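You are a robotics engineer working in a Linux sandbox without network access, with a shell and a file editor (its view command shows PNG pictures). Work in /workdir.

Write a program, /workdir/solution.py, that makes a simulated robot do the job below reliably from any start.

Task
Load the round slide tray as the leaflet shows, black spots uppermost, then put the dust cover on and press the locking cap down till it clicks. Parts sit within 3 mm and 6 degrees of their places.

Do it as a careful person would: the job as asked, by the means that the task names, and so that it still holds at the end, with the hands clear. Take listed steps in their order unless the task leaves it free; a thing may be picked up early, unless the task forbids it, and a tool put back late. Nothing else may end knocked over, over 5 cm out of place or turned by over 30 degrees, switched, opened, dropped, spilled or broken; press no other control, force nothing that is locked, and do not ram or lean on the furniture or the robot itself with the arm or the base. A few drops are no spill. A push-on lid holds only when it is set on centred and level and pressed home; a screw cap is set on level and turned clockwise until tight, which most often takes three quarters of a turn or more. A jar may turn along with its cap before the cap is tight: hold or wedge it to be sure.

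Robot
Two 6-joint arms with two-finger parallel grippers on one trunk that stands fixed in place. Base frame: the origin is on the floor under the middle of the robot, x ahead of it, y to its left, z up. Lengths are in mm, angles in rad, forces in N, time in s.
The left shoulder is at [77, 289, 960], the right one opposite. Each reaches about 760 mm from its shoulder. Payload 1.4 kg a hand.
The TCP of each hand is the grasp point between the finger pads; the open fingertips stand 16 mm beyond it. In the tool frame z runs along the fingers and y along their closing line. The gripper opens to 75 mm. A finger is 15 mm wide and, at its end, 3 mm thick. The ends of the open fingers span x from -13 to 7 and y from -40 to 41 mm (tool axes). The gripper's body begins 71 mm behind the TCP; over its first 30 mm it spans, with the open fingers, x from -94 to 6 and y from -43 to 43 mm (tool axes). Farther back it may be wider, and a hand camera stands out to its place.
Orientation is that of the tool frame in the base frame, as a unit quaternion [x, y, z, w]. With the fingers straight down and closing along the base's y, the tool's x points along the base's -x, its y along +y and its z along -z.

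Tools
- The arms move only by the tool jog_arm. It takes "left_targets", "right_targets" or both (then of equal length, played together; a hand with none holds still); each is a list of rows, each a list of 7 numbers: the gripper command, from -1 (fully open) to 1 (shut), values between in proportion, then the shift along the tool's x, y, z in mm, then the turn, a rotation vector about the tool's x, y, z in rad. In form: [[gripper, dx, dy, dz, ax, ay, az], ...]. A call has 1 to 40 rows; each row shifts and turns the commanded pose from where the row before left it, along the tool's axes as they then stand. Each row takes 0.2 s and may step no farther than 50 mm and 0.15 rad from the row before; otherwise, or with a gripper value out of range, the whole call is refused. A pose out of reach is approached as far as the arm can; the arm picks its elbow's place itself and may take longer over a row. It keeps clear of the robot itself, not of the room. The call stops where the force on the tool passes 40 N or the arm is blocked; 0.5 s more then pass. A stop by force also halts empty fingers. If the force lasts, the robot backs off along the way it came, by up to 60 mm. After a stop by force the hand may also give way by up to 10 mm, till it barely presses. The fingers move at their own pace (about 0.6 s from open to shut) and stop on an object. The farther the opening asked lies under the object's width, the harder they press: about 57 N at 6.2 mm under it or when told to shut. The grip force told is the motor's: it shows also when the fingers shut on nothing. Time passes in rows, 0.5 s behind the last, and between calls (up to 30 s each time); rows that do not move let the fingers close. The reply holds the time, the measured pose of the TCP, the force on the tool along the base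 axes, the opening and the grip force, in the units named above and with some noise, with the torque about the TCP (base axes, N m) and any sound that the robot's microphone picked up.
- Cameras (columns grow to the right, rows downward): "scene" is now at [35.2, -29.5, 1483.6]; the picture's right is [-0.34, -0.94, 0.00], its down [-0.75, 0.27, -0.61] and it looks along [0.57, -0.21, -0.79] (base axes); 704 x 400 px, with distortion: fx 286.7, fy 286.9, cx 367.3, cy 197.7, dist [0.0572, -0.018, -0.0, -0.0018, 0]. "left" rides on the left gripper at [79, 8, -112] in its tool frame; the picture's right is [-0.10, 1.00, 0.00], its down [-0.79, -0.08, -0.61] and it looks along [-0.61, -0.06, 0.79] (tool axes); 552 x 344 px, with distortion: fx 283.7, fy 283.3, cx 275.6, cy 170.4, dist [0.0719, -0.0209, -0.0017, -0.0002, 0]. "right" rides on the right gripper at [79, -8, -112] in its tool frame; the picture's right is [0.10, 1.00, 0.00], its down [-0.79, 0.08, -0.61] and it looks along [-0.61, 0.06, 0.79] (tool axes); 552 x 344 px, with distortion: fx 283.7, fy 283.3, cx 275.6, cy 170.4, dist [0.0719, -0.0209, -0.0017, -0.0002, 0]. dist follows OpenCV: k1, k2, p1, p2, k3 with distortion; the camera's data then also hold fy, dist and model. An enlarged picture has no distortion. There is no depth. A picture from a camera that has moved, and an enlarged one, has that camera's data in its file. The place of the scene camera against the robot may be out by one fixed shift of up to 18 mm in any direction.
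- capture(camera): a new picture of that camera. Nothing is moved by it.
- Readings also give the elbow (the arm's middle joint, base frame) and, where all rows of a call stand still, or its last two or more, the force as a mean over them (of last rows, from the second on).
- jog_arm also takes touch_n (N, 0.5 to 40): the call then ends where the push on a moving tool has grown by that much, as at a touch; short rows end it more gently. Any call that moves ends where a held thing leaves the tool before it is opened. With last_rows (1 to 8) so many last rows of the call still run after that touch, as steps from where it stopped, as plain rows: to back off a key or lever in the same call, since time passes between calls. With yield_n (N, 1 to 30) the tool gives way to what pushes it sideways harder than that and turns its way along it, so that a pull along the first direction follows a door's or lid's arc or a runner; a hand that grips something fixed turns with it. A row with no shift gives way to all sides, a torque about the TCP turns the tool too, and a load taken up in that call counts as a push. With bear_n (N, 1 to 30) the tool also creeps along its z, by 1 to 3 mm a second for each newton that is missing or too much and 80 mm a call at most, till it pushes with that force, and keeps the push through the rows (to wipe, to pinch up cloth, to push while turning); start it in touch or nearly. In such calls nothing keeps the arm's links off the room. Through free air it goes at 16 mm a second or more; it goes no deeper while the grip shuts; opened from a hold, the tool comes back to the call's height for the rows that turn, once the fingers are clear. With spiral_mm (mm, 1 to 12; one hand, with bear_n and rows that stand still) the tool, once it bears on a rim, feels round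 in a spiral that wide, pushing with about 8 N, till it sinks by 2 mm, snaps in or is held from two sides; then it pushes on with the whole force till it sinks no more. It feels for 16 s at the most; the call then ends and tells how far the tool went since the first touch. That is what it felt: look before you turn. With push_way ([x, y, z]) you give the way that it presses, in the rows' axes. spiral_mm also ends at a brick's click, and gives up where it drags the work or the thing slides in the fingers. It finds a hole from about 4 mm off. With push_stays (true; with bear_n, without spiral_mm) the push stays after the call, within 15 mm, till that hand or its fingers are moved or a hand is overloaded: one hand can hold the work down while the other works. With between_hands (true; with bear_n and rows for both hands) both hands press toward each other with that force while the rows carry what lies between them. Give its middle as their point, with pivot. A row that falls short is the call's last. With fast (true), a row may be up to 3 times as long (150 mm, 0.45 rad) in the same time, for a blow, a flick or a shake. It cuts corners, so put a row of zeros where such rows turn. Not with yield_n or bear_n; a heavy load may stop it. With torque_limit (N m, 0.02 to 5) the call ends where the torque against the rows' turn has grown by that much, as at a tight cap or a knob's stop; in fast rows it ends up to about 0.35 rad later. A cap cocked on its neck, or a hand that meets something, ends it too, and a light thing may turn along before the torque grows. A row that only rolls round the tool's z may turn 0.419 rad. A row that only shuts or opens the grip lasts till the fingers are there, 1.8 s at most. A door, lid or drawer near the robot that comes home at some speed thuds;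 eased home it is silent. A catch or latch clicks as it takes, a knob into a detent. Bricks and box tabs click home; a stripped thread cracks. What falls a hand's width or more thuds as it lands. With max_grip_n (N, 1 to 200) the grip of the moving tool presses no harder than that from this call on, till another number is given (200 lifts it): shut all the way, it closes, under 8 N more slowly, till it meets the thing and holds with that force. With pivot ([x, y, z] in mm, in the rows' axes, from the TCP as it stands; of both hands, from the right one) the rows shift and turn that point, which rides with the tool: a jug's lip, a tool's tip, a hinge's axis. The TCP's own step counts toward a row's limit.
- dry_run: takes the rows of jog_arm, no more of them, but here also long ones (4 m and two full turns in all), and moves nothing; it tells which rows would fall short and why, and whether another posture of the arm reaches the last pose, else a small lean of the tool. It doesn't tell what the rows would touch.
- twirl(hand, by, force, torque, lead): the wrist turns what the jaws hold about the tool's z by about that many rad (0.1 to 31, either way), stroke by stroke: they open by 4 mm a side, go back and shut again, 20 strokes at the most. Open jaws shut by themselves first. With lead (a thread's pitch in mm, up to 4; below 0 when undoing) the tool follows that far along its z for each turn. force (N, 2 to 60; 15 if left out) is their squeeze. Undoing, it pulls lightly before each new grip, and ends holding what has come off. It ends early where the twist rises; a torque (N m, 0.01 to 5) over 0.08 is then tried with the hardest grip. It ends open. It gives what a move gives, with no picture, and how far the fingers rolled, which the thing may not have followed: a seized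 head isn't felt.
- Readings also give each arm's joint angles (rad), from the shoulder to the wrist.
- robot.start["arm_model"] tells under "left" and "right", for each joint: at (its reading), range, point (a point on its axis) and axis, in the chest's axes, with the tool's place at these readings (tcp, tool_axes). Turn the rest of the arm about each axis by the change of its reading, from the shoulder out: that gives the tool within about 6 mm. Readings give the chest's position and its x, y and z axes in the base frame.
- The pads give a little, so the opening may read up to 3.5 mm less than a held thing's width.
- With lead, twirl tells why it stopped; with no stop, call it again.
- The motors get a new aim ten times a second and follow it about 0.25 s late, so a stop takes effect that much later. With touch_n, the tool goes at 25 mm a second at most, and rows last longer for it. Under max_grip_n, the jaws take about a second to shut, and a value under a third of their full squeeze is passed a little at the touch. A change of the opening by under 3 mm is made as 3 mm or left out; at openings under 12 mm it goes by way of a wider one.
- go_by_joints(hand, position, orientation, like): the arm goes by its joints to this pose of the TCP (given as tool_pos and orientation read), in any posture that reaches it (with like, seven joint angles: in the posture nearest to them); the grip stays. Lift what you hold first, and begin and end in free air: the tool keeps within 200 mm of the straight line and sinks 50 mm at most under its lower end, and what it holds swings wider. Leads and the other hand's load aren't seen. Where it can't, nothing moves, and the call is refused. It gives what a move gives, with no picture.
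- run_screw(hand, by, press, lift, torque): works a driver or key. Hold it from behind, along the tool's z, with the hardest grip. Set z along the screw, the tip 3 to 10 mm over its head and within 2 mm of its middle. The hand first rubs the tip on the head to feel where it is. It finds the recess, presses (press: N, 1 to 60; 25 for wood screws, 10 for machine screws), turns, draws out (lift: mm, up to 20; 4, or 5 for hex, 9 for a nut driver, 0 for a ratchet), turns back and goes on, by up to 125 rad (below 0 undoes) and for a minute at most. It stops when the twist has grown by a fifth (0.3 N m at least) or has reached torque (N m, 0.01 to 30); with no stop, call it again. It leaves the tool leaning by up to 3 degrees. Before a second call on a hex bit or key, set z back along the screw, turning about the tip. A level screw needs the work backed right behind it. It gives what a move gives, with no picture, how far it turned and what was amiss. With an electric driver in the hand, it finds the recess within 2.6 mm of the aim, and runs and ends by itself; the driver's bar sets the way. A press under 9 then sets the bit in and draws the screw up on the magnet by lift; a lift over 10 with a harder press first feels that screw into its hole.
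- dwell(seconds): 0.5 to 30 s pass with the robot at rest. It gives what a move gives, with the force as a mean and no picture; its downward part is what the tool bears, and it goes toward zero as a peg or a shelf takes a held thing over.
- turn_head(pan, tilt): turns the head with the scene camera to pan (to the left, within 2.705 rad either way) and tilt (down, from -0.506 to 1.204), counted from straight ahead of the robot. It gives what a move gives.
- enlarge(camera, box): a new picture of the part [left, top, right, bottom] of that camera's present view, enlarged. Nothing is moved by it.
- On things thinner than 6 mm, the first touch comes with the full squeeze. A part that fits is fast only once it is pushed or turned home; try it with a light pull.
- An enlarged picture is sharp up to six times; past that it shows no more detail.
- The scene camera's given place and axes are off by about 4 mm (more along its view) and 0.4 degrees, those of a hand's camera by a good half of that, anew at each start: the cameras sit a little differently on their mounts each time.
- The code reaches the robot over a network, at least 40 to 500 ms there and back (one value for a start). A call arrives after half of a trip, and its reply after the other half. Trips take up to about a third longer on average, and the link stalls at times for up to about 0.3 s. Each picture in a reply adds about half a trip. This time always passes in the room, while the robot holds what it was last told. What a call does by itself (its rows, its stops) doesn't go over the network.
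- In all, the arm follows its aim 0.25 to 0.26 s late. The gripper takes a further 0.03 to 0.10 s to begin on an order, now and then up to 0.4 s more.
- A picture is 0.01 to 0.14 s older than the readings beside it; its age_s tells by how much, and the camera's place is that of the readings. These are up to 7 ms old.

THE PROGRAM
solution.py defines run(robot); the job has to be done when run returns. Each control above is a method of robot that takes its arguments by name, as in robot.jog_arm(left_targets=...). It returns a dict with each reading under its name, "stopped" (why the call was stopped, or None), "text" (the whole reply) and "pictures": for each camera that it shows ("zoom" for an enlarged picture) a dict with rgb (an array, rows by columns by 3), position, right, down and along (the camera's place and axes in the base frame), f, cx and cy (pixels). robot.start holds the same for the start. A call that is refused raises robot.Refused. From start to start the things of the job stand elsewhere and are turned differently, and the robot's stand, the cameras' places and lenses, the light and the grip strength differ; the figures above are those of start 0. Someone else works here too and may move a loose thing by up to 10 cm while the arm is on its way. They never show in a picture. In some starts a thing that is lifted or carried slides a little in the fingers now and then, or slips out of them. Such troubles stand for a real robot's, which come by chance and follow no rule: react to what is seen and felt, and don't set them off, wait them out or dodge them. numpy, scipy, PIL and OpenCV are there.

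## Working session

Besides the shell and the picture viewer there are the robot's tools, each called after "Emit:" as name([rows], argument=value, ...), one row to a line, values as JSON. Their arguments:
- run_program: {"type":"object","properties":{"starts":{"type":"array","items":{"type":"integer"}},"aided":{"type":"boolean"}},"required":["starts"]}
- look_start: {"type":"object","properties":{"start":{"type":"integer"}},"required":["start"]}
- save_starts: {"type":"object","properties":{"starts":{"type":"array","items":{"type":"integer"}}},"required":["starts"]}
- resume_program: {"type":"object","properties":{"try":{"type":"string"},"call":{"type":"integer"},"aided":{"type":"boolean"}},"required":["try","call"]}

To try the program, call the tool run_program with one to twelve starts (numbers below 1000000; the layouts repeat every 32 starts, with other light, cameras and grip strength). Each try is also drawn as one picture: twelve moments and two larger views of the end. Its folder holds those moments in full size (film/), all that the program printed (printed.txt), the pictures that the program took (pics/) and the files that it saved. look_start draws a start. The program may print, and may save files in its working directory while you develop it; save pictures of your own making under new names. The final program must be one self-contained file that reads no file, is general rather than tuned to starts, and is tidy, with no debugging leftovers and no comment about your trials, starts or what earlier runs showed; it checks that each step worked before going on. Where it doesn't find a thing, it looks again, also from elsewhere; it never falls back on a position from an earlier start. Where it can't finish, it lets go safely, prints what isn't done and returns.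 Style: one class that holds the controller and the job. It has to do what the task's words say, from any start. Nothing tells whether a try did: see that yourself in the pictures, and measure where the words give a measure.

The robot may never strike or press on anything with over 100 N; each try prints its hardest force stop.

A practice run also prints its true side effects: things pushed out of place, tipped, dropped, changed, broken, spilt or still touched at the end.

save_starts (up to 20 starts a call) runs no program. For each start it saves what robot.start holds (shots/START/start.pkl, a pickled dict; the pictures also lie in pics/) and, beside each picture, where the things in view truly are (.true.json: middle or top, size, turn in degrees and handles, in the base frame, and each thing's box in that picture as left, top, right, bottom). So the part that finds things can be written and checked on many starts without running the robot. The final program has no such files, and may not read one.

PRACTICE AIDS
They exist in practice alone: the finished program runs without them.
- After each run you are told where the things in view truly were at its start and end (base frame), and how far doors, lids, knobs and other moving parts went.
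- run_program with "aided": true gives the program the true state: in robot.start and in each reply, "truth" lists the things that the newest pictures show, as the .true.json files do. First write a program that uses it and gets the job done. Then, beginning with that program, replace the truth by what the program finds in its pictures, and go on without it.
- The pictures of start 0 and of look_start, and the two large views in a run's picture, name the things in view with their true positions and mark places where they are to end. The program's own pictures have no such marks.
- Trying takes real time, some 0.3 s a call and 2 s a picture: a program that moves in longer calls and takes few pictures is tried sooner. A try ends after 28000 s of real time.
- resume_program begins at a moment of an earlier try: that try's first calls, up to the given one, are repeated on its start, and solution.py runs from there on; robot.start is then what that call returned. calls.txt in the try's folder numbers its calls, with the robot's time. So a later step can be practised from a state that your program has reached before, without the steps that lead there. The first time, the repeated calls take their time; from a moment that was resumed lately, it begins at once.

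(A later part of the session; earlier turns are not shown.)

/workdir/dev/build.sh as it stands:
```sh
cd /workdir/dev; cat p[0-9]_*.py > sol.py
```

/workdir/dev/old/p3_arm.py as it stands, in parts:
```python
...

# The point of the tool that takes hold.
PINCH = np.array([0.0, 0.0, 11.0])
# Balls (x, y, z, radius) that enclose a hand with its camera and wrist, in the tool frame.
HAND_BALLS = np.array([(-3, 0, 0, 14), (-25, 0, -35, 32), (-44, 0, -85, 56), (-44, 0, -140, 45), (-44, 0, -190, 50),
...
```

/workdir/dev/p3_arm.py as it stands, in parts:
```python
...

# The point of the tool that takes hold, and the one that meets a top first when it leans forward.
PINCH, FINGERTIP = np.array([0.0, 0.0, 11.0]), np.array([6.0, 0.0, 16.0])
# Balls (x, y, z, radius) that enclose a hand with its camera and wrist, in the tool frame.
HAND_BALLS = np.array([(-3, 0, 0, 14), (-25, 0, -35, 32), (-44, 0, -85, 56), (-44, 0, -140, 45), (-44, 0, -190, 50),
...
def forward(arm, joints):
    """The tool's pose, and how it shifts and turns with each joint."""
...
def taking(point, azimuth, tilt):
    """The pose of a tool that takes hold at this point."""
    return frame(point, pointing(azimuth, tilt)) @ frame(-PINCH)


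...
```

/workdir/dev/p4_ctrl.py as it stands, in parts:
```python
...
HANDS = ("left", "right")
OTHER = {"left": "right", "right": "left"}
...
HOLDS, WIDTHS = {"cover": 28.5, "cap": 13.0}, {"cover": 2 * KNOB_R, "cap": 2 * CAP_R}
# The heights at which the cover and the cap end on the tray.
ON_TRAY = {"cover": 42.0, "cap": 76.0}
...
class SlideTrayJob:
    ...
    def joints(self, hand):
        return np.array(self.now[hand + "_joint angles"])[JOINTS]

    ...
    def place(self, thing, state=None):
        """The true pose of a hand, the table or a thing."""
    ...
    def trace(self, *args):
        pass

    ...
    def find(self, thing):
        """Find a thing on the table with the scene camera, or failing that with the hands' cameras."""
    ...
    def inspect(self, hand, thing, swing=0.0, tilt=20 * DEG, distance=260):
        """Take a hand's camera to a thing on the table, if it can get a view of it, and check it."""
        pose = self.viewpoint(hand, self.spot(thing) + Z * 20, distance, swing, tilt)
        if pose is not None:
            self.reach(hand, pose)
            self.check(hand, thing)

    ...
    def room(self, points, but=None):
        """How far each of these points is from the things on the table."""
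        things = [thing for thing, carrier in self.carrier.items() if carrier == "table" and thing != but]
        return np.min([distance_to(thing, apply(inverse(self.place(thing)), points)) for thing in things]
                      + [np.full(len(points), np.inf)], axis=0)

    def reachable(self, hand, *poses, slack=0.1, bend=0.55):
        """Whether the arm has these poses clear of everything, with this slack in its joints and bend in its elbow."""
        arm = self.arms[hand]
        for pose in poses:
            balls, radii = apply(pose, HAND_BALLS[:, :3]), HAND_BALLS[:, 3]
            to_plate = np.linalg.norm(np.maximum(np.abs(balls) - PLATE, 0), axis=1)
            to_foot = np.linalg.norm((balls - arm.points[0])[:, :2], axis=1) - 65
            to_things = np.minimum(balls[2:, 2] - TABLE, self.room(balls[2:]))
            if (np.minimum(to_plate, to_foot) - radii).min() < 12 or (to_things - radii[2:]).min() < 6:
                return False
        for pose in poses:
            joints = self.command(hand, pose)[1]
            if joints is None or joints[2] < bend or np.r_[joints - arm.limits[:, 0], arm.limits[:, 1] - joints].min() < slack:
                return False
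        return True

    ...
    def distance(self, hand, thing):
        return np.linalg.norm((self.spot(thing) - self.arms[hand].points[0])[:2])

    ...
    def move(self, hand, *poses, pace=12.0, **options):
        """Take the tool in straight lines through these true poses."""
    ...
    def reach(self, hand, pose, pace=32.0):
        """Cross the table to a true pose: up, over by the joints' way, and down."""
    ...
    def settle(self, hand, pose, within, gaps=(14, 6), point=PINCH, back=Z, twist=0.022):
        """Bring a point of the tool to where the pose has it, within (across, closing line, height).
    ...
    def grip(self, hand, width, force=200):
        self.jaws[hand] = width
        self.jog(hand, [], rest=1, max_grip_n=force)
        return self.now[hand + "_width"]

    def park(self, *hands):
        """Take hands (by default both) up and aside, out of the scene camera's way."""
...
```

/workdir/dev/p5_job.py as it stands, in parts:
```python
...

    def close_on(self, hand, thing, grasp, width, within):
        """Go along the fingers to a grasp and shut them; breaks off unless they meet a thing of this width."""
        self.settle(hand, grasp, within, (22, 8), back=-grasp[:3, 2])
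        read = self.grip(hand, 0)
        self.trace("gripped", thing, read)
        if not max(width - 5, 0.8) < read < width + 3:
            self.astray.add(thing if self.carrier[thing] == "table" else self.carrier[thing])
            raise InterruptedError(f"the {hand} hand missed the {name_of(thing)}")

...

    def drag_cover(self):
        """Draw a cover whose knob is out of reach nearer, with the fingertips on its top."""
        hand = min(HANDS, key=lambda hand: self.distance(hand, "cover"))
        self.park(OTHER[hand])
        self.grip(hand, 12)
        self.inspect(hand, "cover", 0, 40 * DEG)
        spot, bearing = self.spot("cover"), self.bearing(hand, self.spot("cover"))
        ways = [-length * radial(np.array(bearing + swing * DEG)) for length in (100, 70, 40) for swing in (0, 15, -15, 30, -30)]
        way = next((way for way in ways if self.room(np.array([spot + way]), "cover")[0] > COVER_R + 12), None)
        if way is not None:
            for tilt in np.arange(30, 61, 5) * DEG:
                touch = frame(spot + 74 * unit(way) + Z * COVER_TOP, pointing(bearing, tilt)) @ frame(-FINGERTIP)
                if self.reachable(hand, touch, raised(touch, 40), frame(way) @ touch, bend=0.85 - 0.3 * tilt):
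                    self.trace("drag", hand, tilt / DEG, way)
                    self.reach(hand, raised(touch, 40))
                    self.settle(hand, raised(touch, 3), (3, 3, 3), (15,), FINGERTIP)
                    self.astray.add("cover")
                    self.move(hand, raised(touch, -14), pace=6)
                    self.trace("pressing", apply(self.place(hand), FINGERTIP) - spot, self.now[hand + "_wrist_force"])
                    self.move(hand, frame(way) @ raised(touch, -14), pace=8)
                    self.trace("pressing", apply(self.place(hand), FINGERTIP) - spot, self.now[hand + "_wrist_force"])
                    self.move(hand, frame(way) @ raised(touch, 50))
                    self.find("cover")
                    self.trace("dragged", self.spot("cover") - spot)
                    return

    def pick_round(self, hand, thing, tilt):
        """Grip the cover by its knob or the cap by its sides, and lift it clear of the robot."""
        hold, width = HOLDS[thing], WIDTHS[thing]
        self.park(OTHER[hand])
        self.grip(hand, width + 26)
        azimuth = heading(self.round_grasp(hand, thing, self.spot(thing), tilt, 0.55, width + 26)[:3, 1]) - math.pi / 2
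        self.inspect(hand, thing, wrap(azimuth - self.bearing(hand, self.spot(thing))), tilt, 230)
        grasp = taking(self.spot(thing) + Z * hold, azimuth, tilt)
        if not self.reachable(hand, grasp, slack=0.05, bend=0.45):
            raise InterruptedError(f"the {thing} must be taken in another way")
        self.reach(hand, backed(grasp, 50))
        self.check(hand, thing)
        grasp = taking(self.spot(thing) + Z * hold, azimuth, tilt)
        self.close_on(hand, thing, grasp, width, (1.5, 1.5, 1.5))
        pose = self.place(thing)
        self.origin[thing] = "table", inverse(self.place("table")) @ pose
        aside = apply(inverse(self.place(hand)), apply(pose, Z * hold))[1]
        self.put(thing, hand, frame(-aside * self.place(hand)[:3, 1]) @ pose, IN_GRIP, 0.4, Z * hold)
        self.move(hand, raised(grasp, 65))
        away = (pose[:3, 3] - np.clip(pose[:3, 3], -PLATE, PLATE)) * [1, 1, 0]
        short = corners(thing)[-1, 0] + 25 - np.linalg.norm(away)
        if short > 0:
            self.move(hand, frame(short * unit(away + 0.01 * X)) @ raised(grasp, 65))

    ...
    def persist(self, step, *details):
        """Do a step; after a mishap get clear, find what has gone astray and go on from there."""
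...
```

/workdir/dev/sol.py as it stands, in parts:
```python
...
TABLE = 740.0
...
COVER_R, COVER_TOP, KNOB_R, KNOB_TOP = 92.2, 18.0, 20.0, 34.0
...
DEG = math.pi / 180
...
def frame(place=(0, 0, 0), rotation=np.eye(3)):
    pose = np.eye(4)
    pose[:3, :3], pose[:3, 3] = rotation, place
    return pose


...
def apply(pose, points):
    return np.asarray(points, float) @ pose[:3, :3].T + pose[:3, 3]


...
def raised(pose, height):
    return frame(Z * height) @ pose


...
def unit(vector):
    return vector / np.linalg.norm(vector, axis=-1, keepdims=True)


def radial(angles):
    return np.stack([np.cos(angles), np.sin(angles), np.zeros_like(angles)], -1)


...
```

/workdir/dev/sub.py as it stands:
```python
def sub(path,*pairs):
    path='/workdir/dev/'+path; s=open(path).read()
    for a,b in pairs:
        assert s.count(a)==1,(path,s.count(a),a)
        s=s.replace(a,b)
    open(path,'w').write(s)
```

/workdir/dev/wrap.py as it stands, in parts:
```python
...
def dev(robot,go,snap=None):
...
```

View /workdir/pics/b.png

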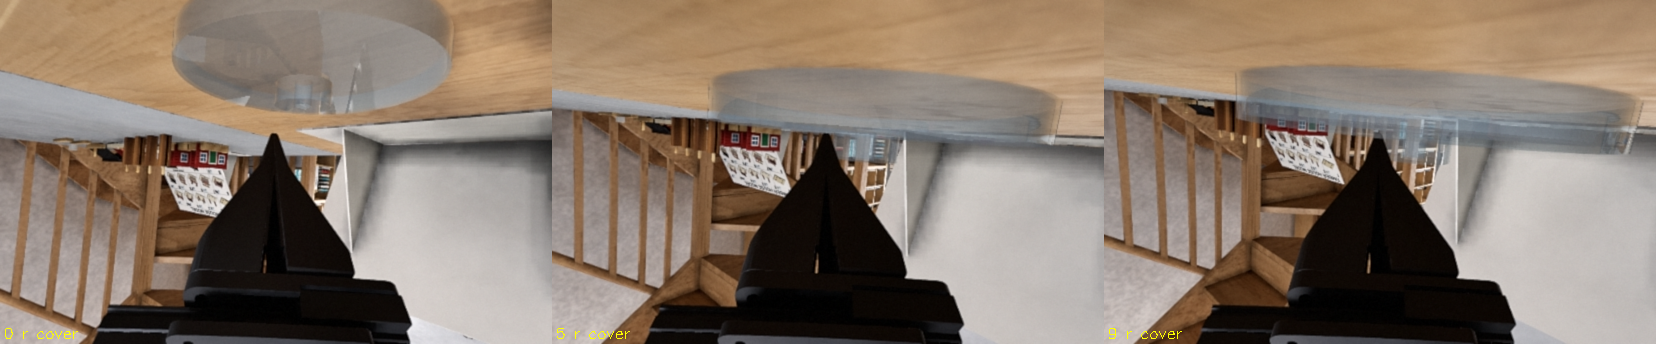

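```bash
cd /workdir/dev; python3 - <<'E'
from sub import sub
s=open('p5_job.py').read()
a=s.index("    def drag_cover"); b=s.index("    def pick_round")
s=s[:a]+'''    def drag_cover(self):
        """Draw a cover that lies at the end of the reach nearer, holding its knob with the hand almost level."""
        hand = min(HANDS, key=lambda hand: self.distance(hand, "cover"))
        self.park(OTHER[hand])
        self.grip(hand, 66)
        self.inspect(hand, "cover", 0, 40 * DEG)
        spot, bearing = self.spot("cover"), self.bearing(hand, self.spot("cover"))
        out = radial(np.array(bearing))
        ways = [-length * radial(np.array(bearing + swing * DEG)) for length in (110, 80, 50) for swing in (0, 15, -15, 30, -30)]
        for tilt, hold, short, bend in FLAT_GRIPS:
            grasp = taking(spot - short * out + Z * hold, bearing, tilt * DEG)
            for way in ways if self.reachable(hand, grasp, bend=bend, low=True) else ():
                end = frame(way + 4 * Z) @ grasp
                if self.room(np.array([spot + way]), "cover")[0] > COVER_R + 12 and self.reachable(hand, end, low=True):
                    self.trace("drag", hand, tilt, short, way)
                    self.reach(hand, frame(30 * Z - 70 * out) @ grasp)
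                    self.close_on(hand, "cover", grasp, 2 * KNOB_R - 2 - short / 2, (6, 2, 2), unit(0.3 * Z - out))
                    self.trace("dragging", apply(self.place(hand), PINCH) - spot, self.joints(hand))
                    self.astray.add("cover")
                    self.move(hand, end, pace=6)
                    self.trace("dragging", apply(self.place(hand), PINCH) - spot, self.now[hand + "_width"])
                    self.grip(hand, 66)
                    self.move(hand, raised(end, 60))
                    self.find("cover")
                    self.trace("dragged", self.spot("cover") - spot)
                    return

'''+s[b:]
open('p5_job.py','w').write(s)
sub('p5_job.py',
('''    def close_on(self, hand, thing, grasp, width, within):
        """Go along the fingers to a grasp and shut them; breaks off unless they meet a thing of this width."""
        self.settle(hand, grasp, within, (22, 8), back=-grasp[:3, 2])
''','''    def close_on(self, hand, thing, grasp, width, within, back=None):
        """Go to a grasp, by default along the fingers, and shut them; breaks off unless they meet this width."""
        self.settle(hand, grasp, within, (22, 8), back=-grasp[:3, 2] if back is None else back)
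'''))
sub('p3_arm.py',("""# The point of the tool that takes hold, and the one that meets a top first when it leans forward.
PINCH, FINGERTIP = np.array([0.0, 0.0, 11.0]), np.array([6.0, 0.0, 16.0])
""","""# The point of the tool that takes hold.
PINCH = np.array([0.0, 0.0, 11.0])
"""))
sub('p4_ctrl.py',
("""# The heights at which""","""# Ever flatter grips on a far cover's knob: tilt in degrees, height, how far short of its middle, least elbow bend.
FLAT_GRIPS = ((50, 29, 0, 0.7), (55, 29, 0, 0.6), (60, 31, 0, 0.5), (63, 33, 0, 0.45), (66, 36, 0, 0.36),
              (66, 36, 5, 0.36), (66, 36, 10, 0.36), (66, 36, 15, 0.34))
# The heights at which"""),
("slack=0.1, bend=0.55):","slack=0.1, bend=0.55, low=False):"),
('''with this slack in its joints and bend in its elbow."""''','''with this slack in its joints and bend in its elbow.

        A low pose may have the hand's camera just over the table.
        """'''),
("np.minimum(balls[2:, 2] - TABLE, ","np.minimum(balls[2:, 2] - TABLE + 15 * low, "))
E
sh build.sh; cat > ../solution.py <<'E'
import sys; sys.path.insert(0,'/workdir/dev')
from wrap import *
def go(j):
    j.persist(j.fit_cover); j.persist(j.lock_cap); j.park(); j.find('tray')
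def run(robot): dev(robot,go,'/workdir/runs/026_start0/snap_299_cover.pkl')
E
```

```text
(no output)
```

Emit:
resume_program(try="runs/026_start0", call=299)

```text
start 0: the program ran to its end; ended at 737 s after 107 calls; force stops 0; side effects: none; picture: runs/028_start0/film.png
truly, at the start (base frame, mm): round slide tray middle [635.0, -96.0, 784.0], turned -56.0 degrees; blue slide middle [429.0, 7.0, 771.0], turned -60.0 degrees; yellow slide middle [375.0, 101.0, 771.0], turned -60.0 degrees; red slide middle [465.0, -55.0, 771.0], turned -60.0 degrees; white slide middle [339.0, 163.0, 771.0], turned -60.0 degrees; green slide middle [393.0, 69.0, 771.0], turned -60.0 degrees; orange slide middle [447.0, -24.0, 771.0], turned -60.0 degrees; purple slide middle [357.0, 132.0, 771.0], turned -60.0 degrees; pink slide middle [411.0, 38.0, 771.0], turned -60.0 degrees; dust cover middle [799.0, -282.0, 757.0], turned 28.0 degrees; locking cap middle [533.0, -191.0, 750.0], turned 95.0 degrees; slide sorter middle [402.0, 54.0, 751.0], turned -60.0 degrees; slide leaflet middle [570.0, 330.0, 873.0], turned -51.0 degrees
truly, at the end (base frame, mm): round slide tray middle [624.0, -141.0, 784.0], turned 115.0 degrees; blue slide middle [675.0, -117.0, 771.0], turned 115.0 degrees; yellow slide middle [680.0, -145.0, 771.0], turned 85.0 degrees; red slide middle [671.0, -173.0, 771.0], turned 55.0 degrees; white slide middle [648.0, -193.0, 771.0], turned 25.0 degrees; green slide middle [619.0, -197.0, 771.0], turned -5.0 degrees; orange slide middle [591.0, -187.0, 771.0], turned -35.0 degrees; purple slide middle [572.0, -164.0, 771.0], turned -65.0 degrees; pink slide middle [568.0, -136.0, 771.0], turned -95.0 degrees; dust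 cover middle [624.0, -140.0, 799.0], turned 46.0 degrees; locking cap middle [624.0, -141.0, 827.0], turned 83.0 degrees; blue ticket pad middle [206.0, 532.0, 758.0], turned -45.0 degrees; front cover middle [145.0, 470.0, 756.0], turned -45.0 degrees; ribbed board middle [85.0, 530.0, 747.0], turned -45.0 degrees; box leaflet middle [220.0, 750.0, 873.0], turned 135.0 degrees
```

```bash
cd /workdir/dev; cat ../runs/028_start0/trace.txt | cut -c1-200 | head -90
```

```text
[299] t=537.7 MARK cover
[301] t=545.1 drag right 66 5 [-93.6 -57.9  -0. ]
    settle 22 [ 0.5 -1.8 -2.6] [ 0.   0.6 -0.3]
    settle 8 [-0.4 -1.3 -0.2] [-0.  -0.2  0. ]
    settle 0 [-0.5  0.1  0.2] [-0.1 -0.2 -0.1]
[306] t=556.2 gripped cover 37.9
[306] t=556.2 dragging [-3.9 -0.6 36.1] [ 0.   1.5  0.6 -0.1  1.6 -0. ]
[307] t=561.3 dragging [-97.6 -58.   35.6] 37.9
[309] t=564.9 find cover
#1 scene cover n=77 share=0.81 [-10.3  -1.8   0.1] [ 0.1  0.  -2.4]
[313] t=571.5 dragged [-91.8 -55.3  -0. ]
[313] t=571.5 plan cover right 45.0
#2 right cover n=53 share=0.79 [-4.9 -0.8 -0.8] [-0.2  0.1 -5.3]
#3 right cover n=60 share=0.90 [-1.1 -0.7 -0.8] [-0.3  0.1 -4.2]
    settle 22 [-0.6  0.3 -4.1] [0.2 0.5 0.1]
    settle 8 [ 0.6  1.2 -0.9] [0.  0.3 0. ]
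    settle 0 [ 0.4 -1.3 -0.2] [-0.1 -0.  -0.2]
[322] t=588.6 gripped cover 39.6
[325] t=594.3 out of sight tray
#4 right cover n=21 share=0.33 [ 0.7 -0.2 -1.2] [-0.1 -0.2 -0. ]
    settle 12 [ 4.8 -1.1  2.8] [ 0.1 -0.9 -0.2]
    settle 0 [ 2.6 -0.9  2.5] [ 0.  -0.8  0.2]
#5 left tray n=110 share=0.76 [-0.6  0.2  0. ] [-0.  0. -0.]
#5 left cover n=79 share=0.96 [ 1.4 -0.   0.5] [-0.3 -0.2  0. ]
#6 right tray n=53 share=0.69 [ 0.4  0.1 -0.5] [-0.1  0.1 -0.4]
#6 right cover n=38 share=0.59 [-0.4  0.1 -1.2] [ 0.1  0.  -0. ]
    settle 5 [ 0.2 -0.2 -0.3] [-0.1 -0.2  0.3]
    settle 0 [1.3 0.3 0.8] [-0.1 -0.2  0.2]
    settle 0 [ 0.7 -0.4  2.5] [ 0.2  0.  -0.1]
[334] t=611.0 entered [-0.6 -0.1 -1. ]
    settle 0 [-0.2  0.3  0.3] [ 0.3  0.2 -0.2]
#7 right tray n=71 share=0.88 [ 0.9 -0.7 -0.8] [-0.1  0.  -0. ]
[336] t=612.5 down [0.2 0.2 0.3]
#8 right tray n=77 share=0.76 [-0.4  0.1 -0.8] [ 0.1  0.1 -0. ]
#8 right cover n=43 share=0.65 [ 0.2  0.1 -0. ] [0.2 0.  0. ]
#9 left tray n=113 share=0.74 [0.4 2.2 1.4] [-0.2 -0.1 -0.1]
#9 left cover n=76 share=0.83 [ 0.5 -0.5 -0.7] [-0.2 -0.1  0. ]
[341] t=619.0 cover at [ 0.5  0.1 -0.3] [0.1 0.  0. ]
[341] t=619.0 MARK cap
[341] t=619.0 plan cap right 40.0
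#10 right cap n=23 share=0.56 [-3.9 -3.4  0. ] [ 0. -0. -0.]
#11 right cap n=37 share=0.88 [ 1.9  2.  -2.1] [-0.1  0.1  0.1]
    settle 22 [ 1.7 -1.  -1.8] [-0.   0.3  0. ]
    settle 8 [ 0.  -0.1 -0.7] [0.1 0.2 0. ]
    settle 0 [-0.7 -0.5  0.1] [-0.1  0.   0.2]
[351] t=638.6 gripped cap 24.1
[354] t=644.2 out of sight tray
#12 right cap n=32 share=0.76 [ 1.1  0.6 -1.5] [-0.4  0.2 -0. ]
    settle 12 [ 0.5 -0.1 -2.8] [0.1 0.  0.2]
    settle 0 [-0.4 -0.1 -1.1] [-0.2  0.3 -0.1]
#13 left tray n=76 share=0.74 [-0.9 -2.1 -1.3] [ 0.1 -0.1  0.1]
[358] t=653.7 out of sight cap
#14 right tray n=70 share=0.77 [ 0.2  1.3 -0.9] [-0.  -0.  -0.2]
#14 right cap n=34 share=0.81 [ 1.6  1.  -0.8] [ 0.1 -0.1 -0. ]
    settle 5 [-0.3  0.6 -1.8] [-0.2  0.2 -0.1]
    settle 0 [ 1.3 -0.3  0.3] [-0.1 -0.1 -0. ]
    settle 0 [0.3 0.5 0.3] [-0.1  0.   0. ]
[363] t=660.9 entered [0.4 0.1 9.4]
    settle 5 [-0.7  0.1 -1.1] [ 0.   0.5 -0. ]
    settle 0 [ 1.8 -0.4  1.6] [ 0.2 -0.1 -0. ]
    settle 0 [-0.7 -0.3  2. ] [-0.3 -0.1  0.2]
[368] t=669.0 entered [0.3 1.4 9.5]
    settle 12 [ 0.2 -0.7 11.4] [-0.2 -0.9  0.1]
    settle 0 [-0.2 -0.   1.3] [-0.1 -0.4 -0. ]
#15 left tray n=76 share=0.77 [ 0.2 -0.2 -0.3] [ 0.  -0.1  0. ]
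[372] t=673.4 out of sight cap
#16 right tray n=73 share=0.78 [ 0.5  0.2 -0.5] [-0.  -0.1 -0.1]
#16 right cap n=36 share=0.86 [ 1.5  1.  -0.9] [-0.3  0.8 -0. ]
    settle 5 [-0.1 -0.8  0.3] [ 0.1 -0.1 -0.2]
    settle 0 [-0.3 -0.2 -1.5] [0.  0.2 0.2]
[376] t=679.2 entered [ 4.   1.6 11.5]
    settle 5 [-1.8 -0.1 -4.1] [0.  0.4 0.2]
    settle 0 [ 0.7  0.  -1.6] [0.1 0.  0.2]
[380] t=686.0 entered [-1.  -1.1  3.1]
    settle 0 [ 1.4  0.2 -0.3] [-0.1 -0.1  0.1]
#17 right tray n=78 share=0.82 [-0.1 -1.1 -0.6] [-0.   0.  -0.1]
[382] t=687.2 down [-0.7 -0.3  1.1]
[383] t=689.2 press 12 [-3.4, -0.9, 5.5] [-1.1 -0.2 -0.8]
[384] t=690.8 press 24 [-3.9, -1.0, 9.0] [-0.8  0.2 -1.1]
   TEXT 385 heard: snap
[385] t=692.5 press 36 [-8.3, -2.1, 12.2] [-1.4 -0.  -2.9]
#18 right tray n=79 share=0.80 [-1.8  1.  -0.4] [0.  0.  0.2]
#18 right cap n=40 share=0.95 [ 1.   0.8 -1.9] [-0.6  1.3  0. ]
#19 left tray n=81 share=0.79 [-0.9  0.3 -0.4] [ 0.1 -0.   0.4]
#19 left cap n=41 share=1.00 [-0.5 -0.9 -0.2] [1.5 0.4 0. ]
[390] t=698.6 cap at [-0.7 -0.1 -1.1] [0.3 0.7 0. ]
[392] t=710.8 find tray
#21 scene tray n=26 share=0.13 [ 43.2 -14.8   0. ] [-0.  -0.1  5.3]
#21 scene tray n=29 share=0.14 [ 38.5 -10.8   0.1] [ 0.   0.1 -1.5]
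#21 scene tray n=18 share=0.09 [ 60.8 -42.9   0.1] [ 0.  0. -3.]
```

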